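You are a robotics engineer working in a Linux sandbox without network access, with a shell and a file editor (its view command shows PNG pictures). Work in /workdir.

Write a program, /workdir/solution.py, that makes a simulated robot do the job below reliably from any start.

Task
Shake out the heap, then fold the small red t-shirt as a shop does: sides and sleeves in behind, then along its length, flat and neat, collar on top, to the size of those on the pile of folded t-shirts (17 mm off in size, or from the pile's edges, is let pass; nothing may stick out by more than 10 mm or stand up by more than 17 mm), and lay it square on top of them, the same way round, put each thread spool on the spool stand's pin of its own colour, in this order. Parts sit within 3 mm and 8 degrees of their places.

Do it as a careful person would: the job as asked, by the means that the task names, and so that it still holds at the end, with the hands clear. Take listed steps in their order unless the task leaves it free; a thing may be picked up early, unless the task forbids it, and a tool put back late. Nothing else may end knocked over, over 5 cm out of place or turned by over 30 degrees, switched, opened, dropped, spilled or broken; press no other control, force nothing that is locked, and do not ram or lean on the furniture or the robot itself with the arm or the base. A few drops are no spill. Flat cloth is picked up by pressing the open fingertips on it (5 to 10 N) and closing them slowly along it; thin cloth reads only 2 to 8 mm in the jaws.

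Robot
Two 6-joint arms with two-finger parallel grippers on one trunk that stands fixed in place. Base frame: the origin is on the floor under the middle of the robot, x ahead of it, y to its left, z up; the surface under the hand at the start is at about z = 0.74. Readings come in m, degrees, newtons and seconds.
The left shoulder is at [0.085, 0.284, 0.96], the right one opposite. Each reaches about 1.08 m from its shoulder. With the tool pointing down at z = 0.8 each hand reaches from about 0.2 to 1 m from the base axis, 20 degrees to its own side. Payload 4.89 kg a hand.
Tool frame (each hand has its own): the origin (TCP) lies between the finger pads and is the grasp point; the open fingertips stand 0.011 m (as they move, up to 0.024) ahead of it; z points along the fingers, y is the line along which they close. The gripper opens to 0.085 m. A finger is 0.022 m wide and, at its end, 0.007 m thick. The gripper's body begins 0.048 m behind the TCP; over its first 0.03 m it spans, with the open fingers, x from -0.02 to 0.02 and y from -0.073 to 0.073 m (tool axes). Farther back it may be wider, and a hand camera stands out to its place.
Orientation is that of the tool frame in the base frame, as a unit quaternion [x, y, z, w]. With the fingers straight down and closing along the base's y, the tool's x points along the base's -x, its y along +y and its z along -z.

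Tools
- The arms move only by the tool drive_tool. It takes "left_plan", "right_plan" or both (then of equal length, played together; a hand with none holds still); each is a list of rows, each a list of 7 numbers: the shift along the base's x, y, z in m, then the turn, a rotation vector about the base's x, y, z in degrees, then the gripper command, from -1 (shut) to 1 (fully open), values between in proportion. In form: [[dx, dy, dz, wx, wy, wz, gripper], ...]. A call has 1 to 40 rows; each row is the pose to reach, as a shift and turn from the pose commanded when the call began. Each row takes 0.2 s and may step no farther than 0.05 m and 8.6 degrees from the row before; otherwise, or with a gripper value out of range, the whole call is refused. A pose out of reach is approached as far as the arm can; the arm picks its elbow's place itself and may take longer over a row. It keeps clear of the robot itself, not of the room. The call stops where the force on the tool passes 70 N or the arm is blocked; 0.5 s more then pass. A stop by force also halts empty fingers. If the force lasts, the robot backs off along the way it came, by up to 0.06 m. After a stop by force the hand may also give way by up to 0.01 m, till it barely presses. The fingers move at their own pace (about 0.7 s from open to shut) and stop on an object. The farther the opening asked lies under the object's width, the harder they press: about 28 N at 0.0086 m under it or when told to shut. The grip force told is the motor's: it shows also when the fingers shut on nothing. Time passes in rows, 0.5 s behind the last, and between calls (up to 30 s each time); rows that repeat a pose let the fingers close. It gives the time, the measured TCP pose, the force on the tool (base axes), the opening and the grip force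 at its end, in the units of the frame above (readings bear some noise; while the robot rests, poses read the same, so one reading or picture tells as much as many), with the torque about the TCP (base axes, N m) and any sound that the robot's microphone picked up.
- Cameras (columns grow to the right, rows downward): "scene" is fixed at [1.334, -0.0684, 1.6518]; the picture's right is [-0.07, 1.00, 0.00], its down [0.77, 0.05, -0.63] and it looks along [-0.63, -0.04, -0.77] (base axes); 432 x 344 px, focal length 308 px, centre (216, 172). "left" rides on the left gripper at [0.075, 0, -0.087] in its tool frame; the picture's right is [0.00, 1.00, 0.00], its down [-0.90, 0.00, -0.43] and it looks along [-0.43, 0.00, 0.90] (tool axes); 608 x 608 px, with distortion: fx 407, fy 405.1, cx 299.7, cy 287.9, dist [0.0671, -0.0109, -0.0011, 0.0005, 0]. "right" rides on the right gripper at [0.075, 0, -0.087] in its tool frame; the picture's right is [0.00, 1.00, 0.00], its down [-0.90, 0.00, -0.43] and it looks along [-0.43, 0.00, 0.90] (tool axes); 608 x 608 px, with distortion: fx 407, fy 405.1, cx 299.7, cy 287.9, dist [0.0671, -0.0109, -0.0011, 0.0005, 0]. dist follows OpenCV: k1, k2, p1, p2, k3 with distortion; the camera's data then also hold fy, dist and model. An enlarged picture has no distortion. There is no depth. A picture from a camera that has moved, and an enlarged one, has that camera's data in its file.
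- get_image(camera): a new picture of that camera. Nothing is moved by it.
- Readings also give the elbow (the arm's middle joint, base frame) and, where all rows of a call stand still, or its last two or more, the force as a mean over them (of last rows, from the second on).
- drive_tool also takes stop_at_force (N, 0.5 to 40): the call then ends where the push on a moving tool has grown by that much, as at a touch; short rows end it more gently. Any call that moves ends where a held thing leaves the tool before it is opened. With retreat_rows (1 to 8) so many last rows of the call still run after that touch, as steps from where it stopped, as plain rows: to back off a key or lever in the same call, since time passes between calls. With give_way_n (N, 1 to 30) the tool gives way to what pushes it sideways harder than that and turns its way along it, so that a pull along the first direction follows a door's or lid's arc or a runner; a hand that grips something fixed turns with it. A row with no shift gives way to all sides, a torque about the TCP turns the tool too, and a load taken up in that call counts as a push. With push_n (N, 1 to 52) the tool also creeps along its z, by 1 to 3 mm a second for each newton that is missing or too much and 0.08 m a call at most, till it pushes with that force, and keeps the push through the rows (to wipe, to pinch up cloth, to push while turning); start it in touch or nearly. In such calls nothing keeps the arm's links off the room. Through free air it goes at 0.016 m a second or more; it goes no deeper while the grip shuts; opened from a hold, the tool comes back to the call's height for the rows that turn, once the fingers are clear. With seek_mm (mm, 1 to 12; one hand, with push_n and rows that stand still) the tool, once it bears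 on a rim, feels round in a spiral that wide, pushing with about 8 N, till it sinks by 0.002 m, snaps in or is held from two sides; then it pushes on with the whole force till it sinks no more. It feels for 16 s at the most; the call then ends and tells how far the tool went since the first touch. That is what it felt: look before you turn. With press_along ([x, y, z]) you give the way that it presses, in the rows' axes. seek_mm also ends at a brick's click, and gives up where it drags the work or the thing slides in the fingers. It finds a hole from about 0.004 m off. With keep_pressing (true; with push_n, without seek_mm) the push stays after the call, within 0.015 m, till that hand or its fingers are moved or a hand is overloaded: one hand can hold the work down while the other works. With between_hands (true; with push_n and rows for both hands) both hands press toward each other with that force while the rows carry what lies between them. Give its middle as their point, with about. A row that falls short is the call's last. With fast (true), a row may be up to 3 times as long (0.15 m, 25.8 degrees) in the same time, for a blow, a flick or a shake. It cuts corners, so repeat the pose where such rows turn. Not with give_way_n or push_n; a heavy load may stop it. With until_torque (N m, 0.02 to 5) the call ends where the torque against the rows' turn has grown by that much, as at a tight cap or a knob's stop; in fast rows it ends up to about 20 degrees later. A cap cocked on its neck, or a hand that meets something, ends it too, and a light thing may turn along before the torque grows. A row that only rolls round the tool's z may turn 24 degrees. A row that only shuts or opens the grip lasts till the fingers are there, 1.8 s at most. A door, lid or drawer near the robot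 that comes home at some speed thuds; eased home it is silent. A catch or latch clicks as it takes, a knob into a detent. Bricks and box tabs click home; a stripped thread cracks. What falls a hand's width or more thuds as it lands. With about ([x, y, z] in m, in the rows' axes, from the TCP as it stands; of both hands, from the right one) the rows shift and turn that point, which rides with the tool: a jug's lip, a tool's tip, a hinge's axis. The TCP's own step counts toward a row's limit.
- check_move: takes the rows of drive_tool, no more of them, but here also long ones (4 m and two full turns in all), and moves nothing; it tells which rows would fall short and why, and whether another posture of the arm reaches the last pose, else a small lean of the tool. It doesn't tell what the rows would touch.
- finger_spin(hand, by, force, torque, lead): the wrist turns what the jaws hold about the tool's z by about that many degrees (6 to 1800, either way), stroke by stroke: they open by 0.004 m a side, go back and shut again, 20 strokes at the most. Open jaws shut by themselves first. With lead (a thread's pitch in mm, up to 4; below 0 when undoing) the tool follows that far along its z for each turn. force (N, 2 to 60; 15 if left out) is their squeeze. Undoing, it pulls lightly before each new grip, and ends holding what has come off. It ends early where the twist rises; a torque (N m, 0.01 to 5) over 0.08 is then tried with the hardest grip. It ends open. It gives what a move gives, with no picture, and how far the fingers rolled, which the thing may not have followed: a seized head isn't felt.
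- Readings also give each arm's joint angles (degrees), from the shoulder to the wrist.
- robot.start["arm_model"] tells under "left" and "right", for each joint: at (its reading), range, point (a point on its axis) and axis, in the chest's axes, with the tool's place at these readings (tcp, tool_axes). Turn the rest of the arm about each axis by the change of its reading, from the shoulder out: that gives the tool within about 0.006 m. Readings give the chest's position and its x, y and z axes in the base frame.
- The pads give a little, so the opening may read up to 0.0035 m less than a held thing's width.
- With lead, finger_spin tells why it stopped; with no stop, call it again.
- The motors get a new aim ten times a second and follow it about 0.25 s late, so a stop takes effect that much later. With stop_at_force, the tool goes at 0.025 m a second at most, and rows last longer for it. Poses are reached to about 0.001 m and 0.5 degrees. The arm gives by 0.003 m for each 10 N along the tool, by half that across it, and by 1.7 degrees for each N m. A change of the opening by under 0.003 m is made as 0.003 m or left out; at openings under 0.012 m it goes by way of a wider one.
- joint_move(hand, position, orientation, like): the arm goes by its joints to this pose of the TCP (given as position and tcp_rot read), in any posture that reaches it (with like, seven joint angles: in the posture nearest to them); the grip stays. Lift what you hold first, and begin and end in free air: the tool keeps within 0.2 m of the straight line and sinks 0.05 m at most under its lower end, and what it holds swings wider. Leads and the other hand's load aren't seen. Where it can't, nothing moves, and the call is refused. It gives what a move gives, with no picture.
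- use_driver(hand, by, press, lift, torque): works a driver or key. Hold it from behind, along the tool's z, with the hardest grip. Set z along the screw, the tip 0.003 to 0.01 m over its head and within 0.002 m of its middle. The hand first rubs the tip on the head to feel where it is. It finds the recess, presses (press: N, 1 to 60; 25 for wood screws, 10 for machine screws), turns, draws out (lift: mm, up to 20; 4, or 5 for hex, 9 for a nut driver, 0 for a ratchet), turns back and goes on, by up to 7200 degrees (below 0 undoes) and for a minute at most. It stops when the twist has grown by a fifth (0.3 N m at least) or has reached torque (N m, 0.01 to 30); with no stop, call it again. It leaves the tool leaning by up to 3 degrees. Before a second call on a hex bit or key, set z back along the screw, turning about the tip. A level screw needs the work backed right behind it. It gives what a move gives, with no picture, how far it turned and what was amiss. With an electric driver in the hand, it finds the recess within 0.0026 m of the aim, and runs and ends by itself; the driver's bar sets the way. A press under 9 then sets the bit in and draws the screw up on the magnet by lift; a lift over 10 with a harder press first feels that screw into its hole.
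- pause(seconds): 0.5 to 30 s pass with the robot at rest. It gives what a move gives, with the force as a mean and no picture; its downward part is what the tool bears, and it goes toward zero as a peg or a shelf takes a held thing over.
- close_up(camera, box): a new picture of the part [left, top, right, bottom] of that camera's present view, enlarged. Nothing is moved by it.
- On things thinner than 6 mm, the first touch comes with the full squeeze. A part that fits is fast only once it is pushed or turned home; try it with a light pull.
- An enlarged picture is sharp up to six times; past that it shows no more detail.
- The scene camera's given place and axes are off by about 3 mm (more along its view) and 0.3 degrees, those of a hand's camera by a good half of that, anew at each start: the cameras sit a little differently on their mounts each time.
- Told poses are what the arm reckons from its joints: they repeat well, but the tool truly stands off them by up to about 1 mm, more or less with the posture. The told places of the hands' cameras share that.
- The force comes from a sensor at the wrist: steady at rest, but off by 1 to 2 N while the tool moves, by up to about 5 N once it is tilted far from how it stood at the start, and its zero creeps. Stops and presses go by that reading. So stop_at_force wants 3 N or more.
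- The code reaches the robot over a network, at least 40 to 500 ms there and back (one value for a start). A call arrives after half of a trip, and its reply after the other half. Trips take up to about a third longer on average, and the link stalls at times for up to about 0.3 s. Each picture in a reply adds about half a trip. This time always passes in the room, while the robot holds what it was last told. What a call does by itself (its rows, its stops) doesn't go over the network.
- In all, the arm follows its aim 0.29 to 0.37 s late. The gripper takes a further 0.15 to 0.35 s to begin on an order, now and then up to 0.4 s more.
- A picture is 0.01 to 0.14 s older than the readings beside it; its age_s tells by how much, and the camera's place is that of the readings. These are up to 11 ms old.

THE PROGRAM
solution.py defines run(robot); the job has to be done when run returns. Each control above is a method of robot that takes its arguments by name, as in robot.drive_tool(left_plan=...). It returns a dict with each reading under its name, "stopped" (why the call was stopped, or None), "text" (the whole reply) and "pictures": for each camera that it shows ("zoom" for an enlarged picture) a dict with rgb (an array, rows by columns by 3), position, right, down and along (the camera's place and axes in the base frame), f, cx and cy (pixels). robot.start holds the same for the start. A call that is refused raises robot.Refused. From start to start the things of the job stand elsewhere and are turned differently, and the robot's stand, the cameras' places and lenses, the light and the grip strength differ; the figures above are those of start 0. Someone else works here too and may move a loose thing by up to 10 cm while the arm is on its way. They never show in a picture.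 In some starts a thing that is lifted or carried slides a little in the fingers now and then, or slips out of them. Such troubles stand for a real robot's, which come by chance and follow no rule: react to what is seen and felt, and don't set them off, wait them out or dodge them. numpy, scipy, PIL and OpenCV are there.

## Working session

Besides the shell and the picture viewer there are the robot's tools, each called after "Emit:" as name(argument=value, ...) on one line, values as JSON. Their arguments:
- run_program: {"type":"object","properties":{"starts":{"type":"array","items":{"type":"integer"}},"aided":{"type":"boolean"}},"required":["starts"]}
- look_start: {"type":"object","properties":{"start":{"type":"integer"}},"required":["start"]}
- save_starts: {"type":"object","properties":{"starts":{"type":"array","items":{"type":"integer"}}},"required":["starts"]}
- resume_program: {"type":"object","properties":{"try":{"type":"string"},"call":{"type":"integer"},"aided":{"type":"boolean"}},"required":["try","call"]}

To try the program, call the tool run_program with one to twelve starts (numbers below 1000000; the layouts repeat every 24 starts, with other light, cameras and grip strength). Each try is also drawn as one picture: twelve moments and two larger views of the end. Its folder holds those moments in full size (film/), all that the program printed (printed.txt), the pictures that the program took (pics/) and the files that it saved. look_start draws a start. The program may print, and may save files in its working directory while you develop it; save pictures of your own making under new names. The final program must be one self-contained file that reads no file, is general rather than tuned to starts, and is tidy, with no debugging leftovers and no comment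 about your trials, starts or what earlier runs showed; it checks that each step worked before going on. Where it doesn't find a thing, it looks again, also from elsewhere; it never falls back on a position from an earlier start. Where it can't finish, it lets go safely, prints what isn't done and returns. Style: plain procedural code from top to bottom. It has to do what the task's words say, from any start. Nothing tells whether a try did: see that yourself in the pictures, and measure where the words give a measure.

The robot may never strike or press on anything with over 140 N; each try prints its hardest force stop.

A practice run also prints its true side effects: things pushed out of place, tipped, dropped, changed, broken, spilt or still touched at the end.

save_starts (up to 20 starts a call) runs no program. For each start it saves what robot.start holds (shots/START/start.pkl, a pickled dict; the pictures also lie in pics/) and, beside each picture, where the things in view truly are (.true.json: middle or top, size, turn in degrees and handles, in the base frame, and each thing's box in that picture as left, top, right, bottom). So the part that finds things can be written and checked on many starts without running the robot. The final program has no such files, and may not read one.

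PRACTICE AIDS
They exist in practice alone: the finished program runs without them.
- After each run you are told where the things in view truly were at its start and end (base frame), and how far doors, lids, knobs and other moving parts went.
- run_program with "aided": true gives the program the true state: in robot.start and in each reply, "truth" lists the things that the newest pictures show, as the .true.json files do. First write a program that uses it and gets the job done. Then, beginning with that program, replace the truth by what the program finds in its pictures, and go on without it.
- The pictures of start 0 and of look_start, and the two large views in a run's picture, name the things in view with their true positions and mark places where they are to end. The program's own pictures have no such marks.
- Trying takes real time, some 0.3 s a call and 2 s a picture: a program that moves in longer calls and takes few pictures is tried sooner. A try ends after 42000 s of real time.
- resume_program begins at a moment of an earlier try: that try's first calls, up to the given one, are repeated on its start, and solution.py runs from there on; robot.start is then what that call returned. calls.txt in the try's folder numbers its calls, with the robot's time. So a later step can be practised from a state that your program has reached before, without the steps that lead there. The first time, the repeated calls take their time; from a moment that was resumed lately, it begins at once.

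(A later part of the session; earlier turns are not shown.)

```bash
cd /workdir && sed -n 330,530p dev/p2.py; cat dev/p5.py dev/harness.py dev/force.py dev/full.sh
```

```text
    middle = shirt["points"].mean(0)
    move({other: moved(grips[other], dz=0.08), own: pose(starts[own] + side * 0.16 * v - 0.08 * u, 1.0)})
    pinch({other: grips[other]}, middle)
    carry({other: [at(other, 0.05, 5), in_reach(other, starts[other] - side * 0.05 * v, TABLE + 0.05, grips[other][3], side * 32 * v)]})
    pinch({own: grips[own]}, middle, 0.06)
    shares = np.linspace(0, 1, 10)[1:]
    paths = {own: [at(own, t, 38 * t) for t in shares], other: [at(other, max(t, 0.2), 32 + 6 * t) for t in shares]}
    paths[other][0] = (aim[other] + paths[other][1]) / 2
    carry(paths)
    wipe_off(-side * v)
    move({hand: in_reach(hand, tips(hand)[:2] + (hand == own) * side * 0.2 * v, 0.92, aim[hand][3]) for hand in HANDS})
    return look_at_shirt(room, crease + (shape["collar"] + 0.18 * u - crease) @ u * u - side * (0.16 if own == "left" else 0.09) * v)


def draw_left(room, shirt):
    """Draw the shirt to the left by its folded edge: it comes square, and its right sleeve pulls out."""
    shape = measure(shirt)
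    u, v = shape["u"], shape["v"]
    spots = {"left": side_point(shirt, shape, 1, 0.34) - 0.008 * v, "right": side_point(shirt, shape, 1, 0.08) - 0.008 * v}
    y = min(room["left"] - 0.05, (spots["left"][1] + spots["right"][1]) / 2 + 0.12)
    log("shift", y - spots["left"][1], y - spots["right"][1])
    keep("8one", shirt, list(spots.values()))
    grips = {hand: reaching(hand, p, TABLE + 0.002, bearing(u), 0.03) for hand, p in spots.items()}
    pinch(grips, shirt["points"].mean(0))
    carry({hand: [moved(aim[hand], dz=0.01), in_reach(hand, (spots[hand][0], y), TABLE + 0.012, grips[hand][3] - bearing(u), (0, -12))]
           for hand in HANDS})
    wipe_off((0, 1), 0.02)
    return look_at_shirt(room, (shape["collar"][0] + 0.18, y - 0.15))


def fold_length(room, strip):
    """Fold the hem up to the shoulders."""
    shape = measure(strip)
    u, v, collar = shape["u"], shape["v"], shape["collar"]
    log("strip", np.round([shape["length"], shape["width"], bearing(u), bearing(shape["across"]) - 90, strip["area"]], 4))
    starts = {hand: shape["hem"][hand] - SIDE[hand] * 0.024 * v - 0.015 * u for hand in HANDS}
    span = max((p - collar) @ u for p in starts.values()) - 0.044
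    ends = {hand: p - span * u for hand, p in starts.items()}
    keep("Astrip", strip, [*starts.values(), *ends.values()])
    grips = {}
    for hand in HANDS:
        grips[hand] = reaching(hand, starts[hand], TABLE + 0.0015, bearing(u) - 90 * SIDE[hand], 0.042)
        if np.hypot(*grips[hand][4:6]) < 12:  # the wrists lean apart
            grips[hand] = tips_at(starts[hand], TABLE + 0.0005, grips[hand][3], -SIDE[hand] * 12 * v, 0.042)
    pinch(grips, strip["points"].mean(0))
    carry({hand: [turning(hand, grips[hand], starts[hand], ends[hand], 0.026, t, t * (35 * u - SIDE[hand] * 14 * v))
                  for t in np.linspace(0, 1, 12)[1:]] for hand in HANDS})
    wipe_off(-u)
    return look_at_shirt(room, collar + 0.12 * u, 0.42, TABLE + 0.012)


def expect_strip(shirt, width, slack):
    """See that the shirt lies at its full length, this wide in the body."""
    shape = measure(shirt)
    log("strip?", np.round([shape["length"], shape["width"], width, shirt["area"]], 4))
    expect(abs(shape["length"] - 0.445) < 0.025 and abs(shape["width"] - width) < slack, "a side of the shirt is folded badly")


def fold_up(room, shirt):
    """Fold the spread shirt to the pile's size. It then lies on its face, the collar nearest."""
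    pile = room["stack"]
    for _ in range(3):
        shirt = free_sleeves(room, shirt)
        keep(count("freed"), shirt)
        expect(lies_flat(shirt), "the shirt does not lie flat")
        shape = measure(shirt)
        if all(span > 0.222 or on_pile(room, shape["cuff"][hand], 0.025) for hand, span in zip(HANDS, sleeve_spans(shape))):
            break
    half_folded = (measure(shirt)["width"] + pile["width"]) / 2
    shirt = fold_side(room, shirt, "left", pile["width"])
    expect_strip(shirt, half_folded, 0.025)
    shirt = draw_left(room, shirt)
    expect_strip(shirt, half_folded, 0.025)
    shirt = fold_side(room, shirt, "right", pile["width"])
    expect_strip(shirt, pile["width"] - 0.008, 0.016)
    packet = fold_length(room, shirt)
    keep(count("packet"), packet)
    box = block(packet["edge"], np.array([-1.0, 0.0]))
    log("packet", np.round([box["length"], box["width"], wrap(bearing(box["u"]) - 180), packet["area"]], 4))
    expect(abs(box["length"] - pile["length"]) < 0.03 and abs(box["width"] - pile["width"]) < 0.03, "the fold has not the pile's size")
    return packet


# ---------------------------------------------------------------- laying it on the pile

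def take_by_fold(packet):
    """Pinch the middle of the far, folded end. Tells the poses that lift the shirt till it hangs."""
    box = block(packet["edge"], np.array([-1.0, 0.0]))
    u, v = box["u"], box["v"]
    a, b = (packet["points"] - box["centre"]) @ u, (packet["points"] - box["centre"]) @ v
    spot = box["centre"] + (np.percentile(a, 0.5) + 0.015) * u + b.mean() * v
    yaw = wrap(bearing(u), 180) - 90
    grip = in_reach("right", spot, TABLE + 0.006, yaw, 22 * u, 0.055)
    grip[2] += 0.0275 * np.sin(np.radians(abs(grip[4:6] @ u))) - 0.003 - 0.011 * np.sin(np.radians(np.hypot(*grip[4:6])))
    pinch({"right": grip}, box["centre"])
    return [in_reach("right", spot + 0.05 * u, TABLE + 0.12, yaw, 15 * u), in_reach("right", spot + 0.12 * u, PILE + 0.26, yaw)]


def lay_down(pile, lift):
    """Carry the shirt over the pile and lower it, its collar first, drawing it along the pile."""
    u = pile["u"]
    way = [(0.27, 0.26, 0)] * 3 + [(0.27, 0.215, 6), (0.22, 0.195, 12), (0.17, 0.16, 18), (0.125, 0.12, 23), (0.08, 0.075, 29),
                                   (0.04, 0.04, 35), (0.015, 0.022, 35), (0, 0.016, 35)]
    path = [in_reach("right", pile["centre"] + (ahead - 0.091) * u, PILE + height, wrap(bearing(u), 180) - 90, lean * u)
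            for ahead, height, lean in way]
    carry({"right": lift + path[:3]})
    peek(count("hanging"), (*tips("right")[:2], 0.92), 0.2)
    carry({"right": path[3:]})
    p = aim["right"]
    together({"right": [moved(p, width=0.03), moved(p, *-0.035 * u, 0.006, 0.03), moved(p, *-0.05 * u, 0.08, 0.03)]})


def look_at_stack(room):
    """The shirt on the pile: its box, the areas of its creases and its print, and its outline about the pile's middle."""
    pile = room["stack"]
    shirt = look_at_shirt(room, pile["centre"], 0.44, PILE + 0.014)
    ahead = (shirt["xy"] - pile["centre"]) @ pile["u"]
    red, hull = red_mask(shirt), np.zeros(shirt["mask"].shape, np.uint8)
    cv2.fillConvexPoly(hull, cv2.convexHull(cv2.findNonZero(shirt["mask"].astype(np.uint8))), 1)
    shade = cv2.morphologyEx(np.log(tints(shirt["rgb"])[2]), cv2.MORPH_BLACKHAT, disc(5))
    chest = (cv2.erode((red & shirt["mask"]).astype(np.uint8), disc(6)) > 0) & (np.abs(ahead) < 0.048)
    stack = block(shirt["edge"], pile["u"])
    stack.update(edge=outline(hull, shirt) - pile["centre"], creases=area(chest & (shade > 0.15), shirt),
                 print=area((cv2.erode(hull, disc(10)) > 0) & ~red & (ahead < 0), shirt))
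    report(room, shirt, stack)
    return stack


def edges_of(pile):
    """The pile's four edges: the outward way and the distance from its middle."""
    return [(sign * pile[way], pile[size] / 2) for way, size in (("u", "length"), ("v", "width")) for sign in (1, -1)]


def expect_stacked(pile, stack, slack):
    """See that the shirt lies on the pile face up, smooth, of its size and square, with so much more slack than is asked."""
    expect(stack["print"] > 0.003 and stack["creases"] < 0.00022, "the shirt does not lie smoothly on the pile")
    expect(abs(stack["length"] - pile["length"] - 0.005) < 0.016 + slack and abs(stack["width"] - pile["width"]) < 0.014 + slack,
           "the shirt has not the pile's size")
    overhangs = np.array([(stack["edge"] @ way).max() - reach for way, reach in edges_of(pile)])
    overhangs[0] -= 0.005  # the collar's tips lie higher, so they seem to lie farther out
    expect(-0.015 - slack < overhangs.min() and overhangs.max() < 0.01 + slack, "the shirt does not lie square on the pile")


def pat(box):
    """Press the shirt on the pile flat with the open fingertips."""
    spots = [(0.07, 0), (0.035, 0), (0, 0), (-0.04, 0), (-0.092, 0), (-0.092, 0.035), (-0.092, -0.035), (0.035, -0.033), (0.035, 0.033)]
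    path = []
    for ahead, aside in spots:
        down = in_reach("right", box["centre"] + ahead * box["u"] + aside * box["v"], PILE + 0.009, wrap(bearing(box["u"]), 180), width=OPEN)
        path += [moved(down, dz=0.07)] * 2 + [down] * 2 + [moved(down, dz=0.07)] * 2
    together({"right": path})


def nudge(pile, stack):
    """Push in the edge that overhangs the pile most, with the sides of the fingertips. Tells whether one did."""
    overhangs = []
    for way, reach in edges_of(pile):
        for station in (-0.045, 0.045) if reach < pile["length"] / 2 else (0.0,):
            out = stack["edge"][np.abs(stack["edge"] @ left_of(way) - station) < 0.055] @ way
            overhangs.append((out.max() - reach, -out.min() - reach, pile["centre"] + station * left_of(way) + reach * way, way))
    over, opposite, spot, way = max(overhangs, key=lambda o: o[0] if o[0] - o[1] > 0.008 else -1)
    if over < 0.007 or over - opposite <= 0.008:
        return False
    log("PUSH", np.round([over, opposite], 4), round(bearing(way) - bearing(pile["u"])))
    at = lambda out, z: in_reach("right", spot + (out + 0.011) * way, PILE + z, wrap(bearing(way), 180), width=OPEN)
    clear, home = over + 0.012, min(0.0, (over + opposite) / 2) - 0.005
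    together({"right": [at(clear, 0.07), at(clear, 0.07), at(clear, -0.01)]})
    together({"right": [at(0.004, -0.008), at(home, -0.001), at(home, -0.001), at(clear, 0.0), at(clear, 0.03)]}, 0.008)
    return True


def stack_up(room, packet):
    """Lay the folded shirt on the pile, face up, pat it flat and push it square."""
    look_at_pile(room)
    pile = room["stack"]
    lay_down(pile, take_by_fold(look_at_shirt(room, packet["points"].mean(0), 0.42, TABLE + 0.012)))
    stack = look_at_stack(room)
    expect(stack["print"] > 0.002, "the shirt did not come to lie on the pile")
    pat(stack)
    stack = look_at_stack(room)
    expect_stacked(pile, stack, 0.018)
    for _ in range(4):
        if not nudge(pile, stack):
            break
        stack = look_at_stack(room)
    peek(count("end"), (*pile["centre"], 0.79), 0.2)
    expect_stacked(pile, stack, 0.0)


def do_shirt(room):
    """Shake the shirt out, fold it and stack it. If it doesn't come out well, begin again."""
    shirt = look_at_shirt(room, room["heap"], 0.40)
    for _ in range(V.get("attempts", 5)):
        try:
            return stack_up(room, fold_up(room, spread(room, shirt)))
        except Spoiled as why:
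            log("SPOILED", why)
            complaint = str(why)
            set_down(room)
            shirt = look_at_shirt(room, room["collar"] + [0.2, 0])
    raise Stuck(complaint)


# ---------------------------------------------------------------- the job

def run(the_robot):
    global robot
    robot = the_robot
    robot = Spy(robot)
    for memory in (aim, base, camera_shift):
        memory.clear()
    note(robot.start)
    for hand in HANDS:
        aim[hand] = measured(hand)
        base[hand] = np.array(reading["chest position"]) + [0.06, 0.42 * SIDE[hand], 0]
    to_do, room = ["the red shirt folded on the pile", "the spools on their pins"], None
    try:
        room = survey()
        log("room", room)
        do_shirt(room)
        to_do.pop(0)
        move(room["rest"])
        put_spools(room)
        print("Done.")
    except (Stuck, robot.Refused) as why:
        print("Not done: %s (%s)." % (", ".join(to_do), why))
        if room:
            set_down(room)


# ======================= development harness
import time as _time
V = {}
_B = {(705,290,994):0,(605,190,898):1,(505,390,798):2,(755,340,1033):3,(605,240,877):4,(505,390,797):5,(655,240,943):6,(505,290,772):7,(705,290,1026):8,(555,140,846):9,(605,340,926):10,(705,340,1000):11,(655,240,983):12,(655,390,929):13,(605,290,919):14,(705,290,1020):15,(705,290,1001):16,(505,390,778):17,(655,240,974):18,(655,240,946):19,(455,40,741):20,(655,340,980):21,(655,340,971):22,(505,390,815):23}


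_COR = {0: [-0.345, 0.155], 1: [-0.405, 0.055], 2: [-0.245, 0.305], 3: [-0.275, 0.195], 4: [-0.375, 0.115], 5: [-0.215, 0.245], 6: [-0.345, 0.115], 7: [-0.315, 0.145], 8: [-0.285, 0.145], 9: [-0.455, -0.005], 10: [-0.245, 0.195], 11: [-0.305, 0.205], 12: [-0.385, 0.105], 13: [-0.165, 0.305], 14: [-0.345, 0.155], 15: [-0.325, 0.155], 16: [-0.295, 0.155], 17: [-0.245, 0.255], 18: [-0.365, 0.155], 19: [-0.365, 0.115], 20: [-0.555, -0.085], 21: [-0.285, 0.205], 22: [-0.285, 0.255], 23: [-0.205, 0.245]}


def log(*words):
    with open("log.txt", "a") as f:
        print(*words, file=f)


class Spy:
    def __init__(s, r):
        s.r, s.start, s.Refused, s.n, s.truth = r, r.start, r.Refused, 0, r.start.get("truth")

    def __getattr__(s, name):
        def call(**kw):
            t0 = _time.time()
            out = getattr(s.r, name)(**kw)
            s.n += 1
            msg = "#%d %s t=%s real=%.0f" % (s.n, name, out.get("time_s"), _time.time() - t0)
            if name == "drive_tool":
                msg += " rows=%d" % len(kw.get("left_plan") or kw.get("right_plan"))
                for h in HANDS:
                    if h + "_plan" in kw:
                        msg += " %s%s w=%.4f F=%s" % (h[0], out[h + "_position"], out[h + "_width"], out[h + "_contact_force"])
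                extra = [l for l in out["text"].split("\n") if not l.startswith(("left_", "right_", "chest", "time_s", "left joints", "right joints"))]
                msg += " " + " ".join(extra)[:300]
            else:
                msg += " " + str(kw)[:80]
                if name not in ("get_image", "close_up"):
                    msg += " -> " + " ".join(l for l in out["text"].split("\n") if not l.startswith(("left_", "right_", "chest", "time_s")))[:600] + " keys " + str(list(out) if name == "check_move" else "")
            if name == "get_image" and out.get("truth"):
                s.truth = out["truth"]
                for x in out["truth"]:
                    if "red t-" in x["name"]:
                        msg += "\n   TRUTH own %s neck %s open %s top %s corners %s" % (x["own_corners"], x["neck"], x["lies_open"], x["top_z"], x["corners"])
            log(msg)
            return out
        return call


def layout(r):
    t = r.start.get("truth")
    if not t:
        return None
    try:
        b = [x for x in t if "board" in x["name"]][0]["centre"]
        c = [x for x in t if "red t-" in x["name"]][0]["centre"]
    except IndexError:
        return None
    return _B.get((round(b[0] * 1000), round(b[1] * 1000), round(c[0] * 1000)))


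def true_shirt():
    return [x for x in robot.truth if "red t-" in x["name"]][0]


def peek(tag, centre, half=0.3):
    pic = robot.start["pictures"]["scene"]
    c = np.array(centre, float)
    uv = project(pic, c)
    r = half * pic["f"] / ((c - pic["position"]) @ pic["along"])
    box = [max(0, uv[0] - r), max(0, uv[1] - 0.8 * r), min(432, uv[0] + r), min(344, uv[1] + 0.8 * r)]
    try:
        z = robot.close_up(camera="scene", box=[int(b) for b in box])["pictures"]["zoom"]
        cv2.imwrite("k_%s.png" % tag, z["rgb"][..., ::-1])
    except robot.Refused as e:
        log("peek refused", e)


def count(tag):
    V["n"] = V.get("n", 0) + 1
    return "s%02d%s" % (V["n"], tag)


def keep(tag, view, marks=()):
    im = view["rgb"].copy()
    im[~view["seen"]] //= 2
    for m in marks:
        q = (np.asarray(m[:2]) - view["origin"]) / view["res"]
        cv2.circle(im, (int(q[1]), int(q[0])), 4, (0, 0, 255), 1)
    cv2.imwrite("k_%s.png" % tag, im[..., ::-1])


def setup(r):
    global robot
    robot = Spy(r)
    note(r.start)
    for hand in HANDS:
        aim[hand] = measured(hand)
        if aim[hand][6] < 0.013:
            aim[hand][6] = 0.0
        base[hand] = np.array(r.start["chest position"]) + np.array([0.06, 0.42 * SIDE[hand], 0])


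def report(room, shirt, stack):
    pile = room["stack"]
    d = stack["centre"] - pile["centre"]
    log("RESULT off", np.round([d @ pile["u"] * 1000, d @ pile["v"] * 1000, wrap(bearing(stack["u"]) - bearing(pile["u"]))], 1), "size", np.round([stack["length"] * 1000, stack["width"] * 1000]),
        "over", [round(((stack["edge"] @ w).max() - r) * 1000) for w, r in edges_of(pile)], "creases", round(stack["creases"] * 1e6), "print", round(stack["print"], 4))
    if robot.truth:
        t = true_shirt()
        f = lambda p: (int(round((np.array(p[:2]) - pile["centre"]) @ pile["u"] * 1000)), int(round((np.array(p[:2]) - pile["centre"]) @ pile["v"] * 1000)))
        log("TRUE top", round((t["top_z"] - PILE) * 1000), "neck", f(t["neck"]), "corners", sorted(f(c) for c in t["corners"]), "hem", [f(c) for c in t["own_corners"][:2]])
    v = top_view(shirt["pic"], pile["centre"], 0.17, PILE + 0.014, 0.0008)
    R = pile["centre"] + np.array([[a * pile["length"] / 2, b * pile["width"] / 2] for a, b in ((1, 1), (1, -1), (-1, -1), (-1, 1))]) @ np.array([pile["u"], pile["v"]])
    v["rgb"] = v["rgb"].copy()
    cv2.polylines(v["rgb"], [((R - v["origin"]) / v["res"])[:, ::-1].astype(np.int32)], True, (0, 0, 255))
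    keep(count("stack"), v)
    keep("Zlast", v)

V.update(steps=14, attempts=2)
_stack_up = stack_up
def stack_up(room, packet):
    V["stacked"] = V.get("stacked", 0) + 1
    _stack_up(room, packet)
    log("GOOD")
    if V["stacked"] == 1:
        raise Spoiled("forced")
put_spools = lambda room: None
cd /workdir; (cat dev/p0.py dev/p1.py dev/p2.py dev/p3.py dev/p4.py dev/p5.py dev/harness.py; echo "_PILE = $(cat dev/piles.json)"; [ -n "$1" ] && cat dev/$1.py) > solution.py; python3 -m pyflakes solution.py 2>/dev/null || python3 -c "import ast;ast.parse(open('solution.py').read())"
```

```bash
cd /workdir && cat dev/p3.py dev/p4.py
```

```text
# ---------------------------------------------------------------- finding the spools and their pins

SPOOL_RADIUS, SPOOL_LENGTH, HOLE_RADIUS = 0.0125, 0.036, 0.0037
BOARD, STAND, PIN = 0.749, 0.762, 0.791  # heights of their tops
DISC_RADIUS = 0.019  # of the coloured disc round each pin
PINS = np.array([(-40, -54), (-40, 0), (-40, 54), (0, -27), (0, 27), (40, -54), (40, 54)]) / 1000
THREADS = {"red": (1.1, 0.15), "orange": (0.65, 0.85), "yellow": (0.22, 1.1), "green": (-0.45, 0.57),
           "blue": (-0.3, -0.4), "purple": (0.45, -0.55), "black": (0.08, 0.08)}  # redness and yellowness
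WAYS = along(np.arange(0, 360, 5)).T


def sample(view, points):
    """The colours of a top view at these points."""
    cells = ((points - view["origin"]) / view["res"]).astype(np.float32)
    return cv2.remap(view["rgb"], cells[..., 1], cells[..., 0], cv2.INTER_LINEAR).astype(np.float32)


def tint_of(colours):
    r, g, b = np.median(colours.reshape(-1, 3), 0) + 6
    return np.log([r / g, g / b])


def unlikeness(tint, colour):
    """How far a tint is from a thread's colour, which glare may pale and shade may deepen."""
    grey = np.array(THREADS["black"])
    full = np.array(THREADS[colour]) - grey
    share = np.clip((tint - grey) @ full / max(full @ full, 1e-6), 0.4, 1.6)
    return np.linalg.norm(tint - grey - share * full)


def edge_score(view, points, normals):
    """For each place, how well the edges round it match an outline of points with normals (1 at best)."""
    if "slope" not in view:
        image = np.log(cv2.GaussianBlur(view["rgb"].astype(np.float32), (0, 0), 0.8) + 12)
        gx, gy = (cv2.Sobel(image, cv2.CV_32F, *order) / 8 for order in ((0, 1), (1, 0)))
        view["slope"] = ((gx + 1j * gy) ** 2).sum(-1) / ((gx ** 2 + gy ** 2).sum(-1) + 0.0012) * view["seen"]
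    size = int(np.abs(points).max() / view["res"]) + 3
    cells = np.stack(np.mgrid[-size:size + 1, -size:size + 1], -1)
    weights = np.exp(-((cells[:, :, None] - points / view["res"]) ** 2).sum(-1) / 1.3)
    kernel = weights @ (normals @ [1, 1j]) ** 2 / weights.sum()
    return sum(cv2.filter2D(part(view["slope"]).astype(np.float32), -1, part(kernel).astype(np.float32))
               for part in (np.real, np.imag))


def fit_rim(view, centre, radius):
    """The exact middle of a round edge near centre, and the share of the edge that agrees with it."""
    for span in (0.004, 0.002):
        radii = radius + np.linspace(-span, span, 33)
        profile = cv2.GaussianBlur(sample(view, centre + WAYS[:, None] * radii[None, :, None]), (5, 1), 0)
        step = np.linalg.norm(profile[:, 4:] - profile[:, :-4], axis=-1)
        weight = np.maximum(step - 0.7 * step.max(1, keepdims=True), 0) + 1e-9
        found = (weight * radii[2:-2]).sum(1) / weight.sum(1)
        terms, good = np.c_[WAYS, np.ones(len(WAYS))], np.ones(len(WAYS), bool)
        for slack in (0.002, 0.001, 0.0006, 0.0005):
            fit = np.linalg.lstsq(terms[good], found[good], rcond=None)[0]
            good = np.abs(terms @ fit - found) < slack
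        centre = centre + fit[:2]
    return centre, good.mean()


def see_pins(pic, centre, half):
    """The places of the stand's seven pins, or None."""
    view = top_view(pic, centre, half, STAND)
    score, best, pins = edge_score(view, DISC_RADIUS * WAYS, WAYS), 0.3, None
    for turn in range(0, 360, 2):
        pattern = PINS @ np.array([along(turn), along(turn + 90)])
        total = sum(np.roll(score, -np.round(pin / view["res"]).astype(int), (0, 1)) for pin in pattern) / len(PINS)
        if total.max() > best:
            best, pins = total.max(), pattern + view["xy"].reshape(-1, 2)[total.argmax()]
    V["stand"] = round(float(best), 2)
    if pins is None:
        return None
    view = top_view(pic, pins.mean(0), 0.11, STAND, 0.0005)
    fits = [fit_rim(view, pin, DISC_RADIUS) for pin in pins]
    V["q"] = [round(f[1], 2) for f in fits]
    return np.array([place if share > 0.6 else pin for pin, (place, share) in zip(pins, fits)])


def see_upright(pic, centre, half):
    """The places of the standing spools, known by their round ends with a hole in the middle."""
    view = top_view(pic, centre, half, BOARD + SPOOL_LENGTH)
    score = edge_score(view, SPOOL_RADIUS * WAYS, WAYS) + edge_score(view, HOLE_RADIUS * WAYS, WAYS)
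    V["up"] = np.round(np.sort(score[(score > 1.0) & (score == cv2.dilate(score, disc(10)))])[::-1], 2)
    return list(view["xy"][(score > 1.33) & (score == cv2.dilate(score, disc(10)))])


def see_patches(pic, centre, half, pins):
    """The places of patches as large as a spool that are neither table, board nor stand."""
    view = top_view(pic, centre, half, TABLE + SPOOL_RADIUS)
    ground = largest(table_mask(view), view)
    if not ground.any():
        return []
    free = np.zeros(ground.shape, np.uint8)
    cv2.fillConvexPoly(free, cv2.convexHull(cv2.findNonZero(ground.astype(np.uint8))), 1)
    middle, size, turn = cv2.minAreaRect(((pins - view["origin"]) / view["res"])[:, ::-1].astype(np.float32))
    cv2.fillConvexPoly(free, cv2.boxPoints((middle, np.add(size, 0.054 / view["res"]), turn)).astype(np.int32), 0)
    red, yellow, bright = tints(view["rgb"])
    red, yellow = red - np.median(red[ground]), yellow - np.median(yellow[ground])
    other = (np.hypot(red - np.clip(red, 0, 0.2), yellow) > 0.3) | (bright < 0.4 * np.median(bright[ground]))
    count, labels = cv2.connectedComponents(cv2.morphologyEx(free * (other & view["seen"]), cv2.MORPH_OPEN, disc(6)))
    return [view["xy"][labels == k].mean(0) for k in range(1, count) if 0.00025 < area(labels == k, view) < 0.003]


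def see_lying(pic, centre, half, foot):
    """Middle and bearing of the axis of a spool that lies near centre, seen from straight above, or None."""
    view = top_view(pic, centre, half, foot + SPOOL_RADIUS)
    marks = [(a, b, 0, 1) for a in np.linspace(-0.017, 0.017, 24) for b in (-SPOOL_RADIUS, SPOOL_RADIUS)]
    marks += [(a, b, 1, 0) for a in (-0.0183, -0.015, 0.015, 0.0183) for b in np.linspace(-0.01, 0.01, 12)]
    marks, best, found = np.array(marks), 0.5, None
    for turn in range(0, 180, 3):
        axes = np.array([along(turn), along(turn + 90)])
        score = edge_score(view, marks[:, :2] @ axes, marks[:, 2:] @ axes)
        if score.max() > best:
            best, found = score.max(), (view["xy"].reshape(-1, 2)[score.argmax()], turn)
    V["lying"] = round(float(best), 2)
    return found


def held_tint():
    """The tint of the thread between the left hand's fingers."""
    pic, ahead = picture("left"), along(aim["left"][3])
    points = [(*(b * left_of(ahead) - 0.0115 * ahead), z)
              for b in np.linspace(-0.004, 0.004, 7) for z in np.linspace(-0.006, 0.006, 7)]
    pixels = project(pic, tips("left") + points).astype(int)
    return tint_of(pic["rgb"][pixels[:, 1], pixels[:, 0]])


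# ---------------------------------------------------------------- putting the spools on their pins

CARRY = 0.83  # height of the fingertips at which a held spool clears the others
LOOKS = [(0, 0), (0, -0.2), (0.2, 0), (0, 0.15), (-0.08, 0), (0.25, -0.25), (0, -0.4)]  # from the spools' corner


def touch_down(p):
    """Lower the left hand gently to a pose. Tells whether it got there without meeting anything."""
    return move({"left": p}, stop_at_force=4)


def holds(size=2 * SPOOL_RADIUS):
    return size - 0.005 < reading["left_width"] < size + 0.003


def release(opening):
    p = moved(aim["left"], width=opening)
    play({"left": [p] + line(p, moved(p, dz=0.07), 0.025)})


def take(p, opening, size=2 * SPOOL_RADIUS):
    """Shut the fingers on a spool at a pose. Where that fails they open and rise again."""
    down = moved(p, width=opening)
    play({"left": route("left", [moved(down, dz=0.075), moved(down, dz=0.035)])})
    if touch_down(down):
        play({"left": [moved(p, width=0.0)]})
        if holds(size):
            return True
    release(opening)
    return False


def clearest(place, grips, opening, things):
    """Of the grips (yaw, height of the tips) the first whose fingers keep clear of things (place, radius)."""
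    def clearance(p):
        corners = [place + side * (opening / 2 + 0.005) * along(p[3] + 90) + edge * along(p[3])
                   for side in (-1, 1) for edge in (-0.007, 0.007)]
        return min([0.012] + [np.linalg.norm(corner - at) - radius for corner in corners for at, radius in things])

    poses = [tips_at(place, z, yaw, -lean * along(yaw)) for lean in sorted(range(-30, 41, 5), key=abs) for yaw, z in grips]
    return max((p for p in poses if reachable("left", p)), key=clearance, default=None)


def carrying(grip, xy, z, yaw):
    """The pose that has the tips at xy, z and holds a thing as level as it was in the pose grip."""
    return tips_at(xy, z, yaw, (grip[4:6] @ along(grip[3])) * along(yaw))


def on_stand(stand, place):
    return cv2.pointPolygonTest(cv2.convexHull(stand["pins"].astype(np.float32)), tuple(map(float, place)), True) > -0.025


def find_stand(room):
    """The stand's pins and their colours. The left camera is calibrated on it."""
    for offset in LOOKS:
        centre = room["spools"] + offset
        pics = [look("left", centre, 0.44)]
        pins = see_pins(pics[0], centre, 0.28)
        if pins is None:
            continue
        middle = lambda places: None if places is None else places.mean(0)
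        pics += calibrate("left", pins.mean(0), 0.22, lambda pic: middle(see_pins(pic, pins.mean(0), 0.2)))
        seen = []
        for pic in pics:
            places = see_pins(pic, pins.mean(0), 0.2)
            if places is not None:
                view = top_view(pic, places.mean(0), 0.11, STAND)
                seen.append([tint_of(sample(view, (place + 0.014 * WAYS)[None])) for place in places])
        deepest = [max(looks, key=lambda tint: np.linalg.norm(tint - THREADS["black"])) for looks in zip(*seen)]
        order = linear_sum_assignment([[unlikeness(tint, colour) for colour in THREADS] for tint in deepest])[1]
        log("discs", [(list(THREADS)[k], np.round(t, 2).tolist()) for k, t in zip(order, deepest)], camera_shift)
        return {"pins": pins, "colours": [list(THREADS)[k] for k in order], "filled": set(), "missed": set()}
    raise Stuck("the spool stand is not to be seen")


def look_over_spools(stand, centre):
    """Bring the stand's record up to date, and list the loose spools that stand and those that may lie."""
    pic = look("left", centre, 0.44)
    pins = see_pins(pic, centre, 0.28)
    upright = see_upright(pic, centre, 0.34)
    log("overview", V["stand"], V["up"])
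    if pins is not None:
        stand["pins"] = pins
    patches = [place for place in see_patches(pic, centre, 0.34, stand["pins"])
               if all(np.linalg.norm(place - other) > 0.025 for other in upright)]
    eye = pic["position"]
    for k in list(stand["filled"]):
        top = eye[:2] + (stand["pins"][k] - eye[:2]) * (1 + (STAND - BOARD) / (eye[2] - STAND - SPOOL_LENGTH))
        others = [place for place in upright if np.linalg.norm(place - top) > 0.006]
        if pins is not None and len(others) == len(upright):
            stand["filled"].remove(k)
        upright = others
    return upright, patches


def fetch_lying(stand, place, axis, others, spot, across, by_sides):
    """Lay a lying spool at the spot, with its axis across. Tells whether it was brought there."""
    foot = STAND if on_stand(stand, place) else TABLE
    things = [(other, 0.017) for other in others]
    for k, pin in enumerate(stand["pins"]):
        things.append((pin, 0.028 if foot == TABLE else SPOOL_RADIUS if k in stand["filled"] else HOLE_RADIUS))
    grips = [(wrap(axis + 90, 180), foot + 0.01), (wrap(axis, 180), foot + 0.006)]
    grip = clearest(place, grips[by_sides:], 0.05, things)
    if grip is None:
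        return False
    by_ends = grip[3] == grips[0][0]
    size = SPOOL_LENGTH if by_ends else 2 * SPOOL_RADIUS
    if not take(grip, size + 0.013, size):
        return False
    down = carrying(grip, spot, TABLE + 0.001, across - 90 * by_ends)
    brought = play({"left": route("left", [moved(grip, dz=0.065), moved(down, dz=0.08), moved(down, dz=0.03)], 0.03)})
    if brought:
        touch_down(down)
    release(size + 0.013)
    return brought


def stand_up(room, stand, place, axis, others, by_sides):
    """Bring a lying spool to the free lane and tip it upright there. Tells where it stands, or None."""
    spot = np.array([max(room["near"] + 0.15, 0.52), room["left"] - 0.15])
    across = bearing(spot - base["left"][:2]) + 90
    if not fetch_lying(stand, place, axis, others, spot, across, by_sides):
        return None
    found = see_lying(look("left", spot, 0.24, aim["left"][3]), spot, 0.05, TABLE)
    log("lying again", V["lying"], found, spot, across)
    if found is None or abs(wrap(found[1] - across, 180)) > 25:
        return None
    place, yaw = found[0], across + wrap(found[1] - across, 180)
    ahead = along(yaw)
    grip, down = tips_at(place - 0.006 * ahead, TABLE + 0.0025, yaw, -50 * ahead), tips_at(place, TABLE + 0.001, yaw, 40 * ahead)
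    if not take(grip, 0.05):
        return None
    if play({"left": route("left", [moved(grip, dz=0.04), moved(down, dz=0.045), moved(down, dz=0.018)], 0.02)}):
        touch_down(down)
    release(0.05)
    return place


def thread_on(stand, k, grip):
    """Lower the held spool over a pin; one that was missed before is felt for. Tells whether it went on."""
    for _ in range(3):
        above = moved(viewing("left", stand["pins"][k], 0.22), width=0.0)
        pins = see_pins(picture("left"), stand["pins"][k], 0.2) if move({"left": above}, 0.03) and holds() else None
        if pins is None:
            return False
        shift, stand["pins"] = np.linalg.norm(pins[k] - stand["pins"][k]), pins
        if shift < 0.015:
            break
    at = lambda z: carrying(grip, stand["pins"][k], z, 0.0)
    if not play({"left": route("left", [at(CARRY), at(PIN + 0.03)], 0.03)}):
        return False
    touch_down(at(STAND + 0.01))
    log("inserted to", round(tips("left")[2], 4))
    if tips("left")[2] > PIN + 0.004 and holds() and k in stand["missed"]:
        play({"left": [aim["left"]] * 2}, push_n=5, seek_mm=4)
        log("sought to", np.round(tips("left") - [*pins[k], 0], 4))
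    if tips("left")[2] > PIN + 0.004:
        stand["missed"].add(k)
        return False
    return True


def put_spool(stand, place, others):
    """Take a standing spool and put it on the pin of its colour."""
    pic = look("left", place, 0.22)
    near = sorted(see_upright(pic, place, 0.06), key=lambda seen: np.linalg.norm(seen - place))
    if not near:
        return
    place = fit_rim(top_view(pic, near[0], 0.03, BOARD + SPOOL_LENGTH, 0.0005), near[0], SPOOL_RADIUS)[0]
    things = [(other, SPOOL_RADIUS) for other in [*stand["pins"], *others] if np.linalg.norm(other - place) > 0.012]
    z = (STAND if on_stand(stand, place) else BOARD) + 0.015
    grip = clearest(place, [(yaw, z) for yaw in sorted(range(-90, 91, 15), key=abs)], 0.04, things)
    if grip is None or not take(grip, 0.04):
        return
    if move({"left": carrying(grip, place, CARRY, grip[3])}, 0.025):
        tint = held_tint()
        k = min(set(range(len(PINS))) - stand["filled"], key=lambda k: unlikeness(tint, stand["colours"][k]))
        log("colour", stand["colours"][k], np.round(tint, 2), sorted((round(unlikeness(tint, c), 2), c) for c in THREADS)[:2], "grip", np.round(grip[3:6]))
        if thread_on(stand, k, grip):
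            stand["filled"].add(k)
            release(0.036)
            return
    if holds():  # set it back, to take it afresh
        back = [carrying(grip, tips("left")[:2], CARRY, aim["left"][3]), carrying(grip, place, CARRY, grip[3]), moved(grip, dz=0.02)]
        if play({"left": route("left", back, 0.03)}):
            touch_down(moved(grip, dz=-0.012))
    release(0.04)


def put_spools(room):
    room["spools"] = np.array([room["near"] + 0.16, room["left"] + 0.09])
    stand, misses, blanks = find_stand(room), 0, []
    for attempt in range(36):
        upright, patches = look_over_spools(stand, room["spools"] + LOOKS[misses % len(LOOKS)])
        patches = [place for place in patches if all(np.linalg.norm(place - blank) > 0.015 for blank in blanks)]
        log("filled", stand["filled"], "upright", np.round(upright, 3).tolist(), "patches", np.round(patches, 3).tolist())
        if len(stand["filled"]) == len(PINS):
            return
        if upright:
            place = min(upright, key=lambda place: np.linalg.norm(place - stand["pins"].mean(0)))
            put_spool(stand, place, upright + patches)
            continue
        if patches:
            blanks.append(patches.pop(attempt % len(patches)))
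            found = see_lying(look("left", blanks[-1], 0.24), blanks[-1], 0.05, TABLE)
        else:  # a spool that has slipped may lie between the pins
            misses += 1
            middle = stand["pins"].mean(0)
            found = see_lying(look("left", middle, 0.3), middle, 0.11, STAND) if misses % len(LOOKS) == 1 else None
        log("lying", V["lying"], found)
        if found:
            misses, blanks = 0, [blank for blank in blanks if np.linalg.norm(blank - found[0]) > 0.04]
            place = stand_up(room, stand, *found, patches, attempt % 3 == 2)
            if place is not None:
                put_spool(stand, place, patches)
    missing = [colour for k, colour in enumerate(stand["colours"]) if k not in stand["filled"]]
    raise Stuck("these spools are not on their pins: " + ", ".join(missing))
```

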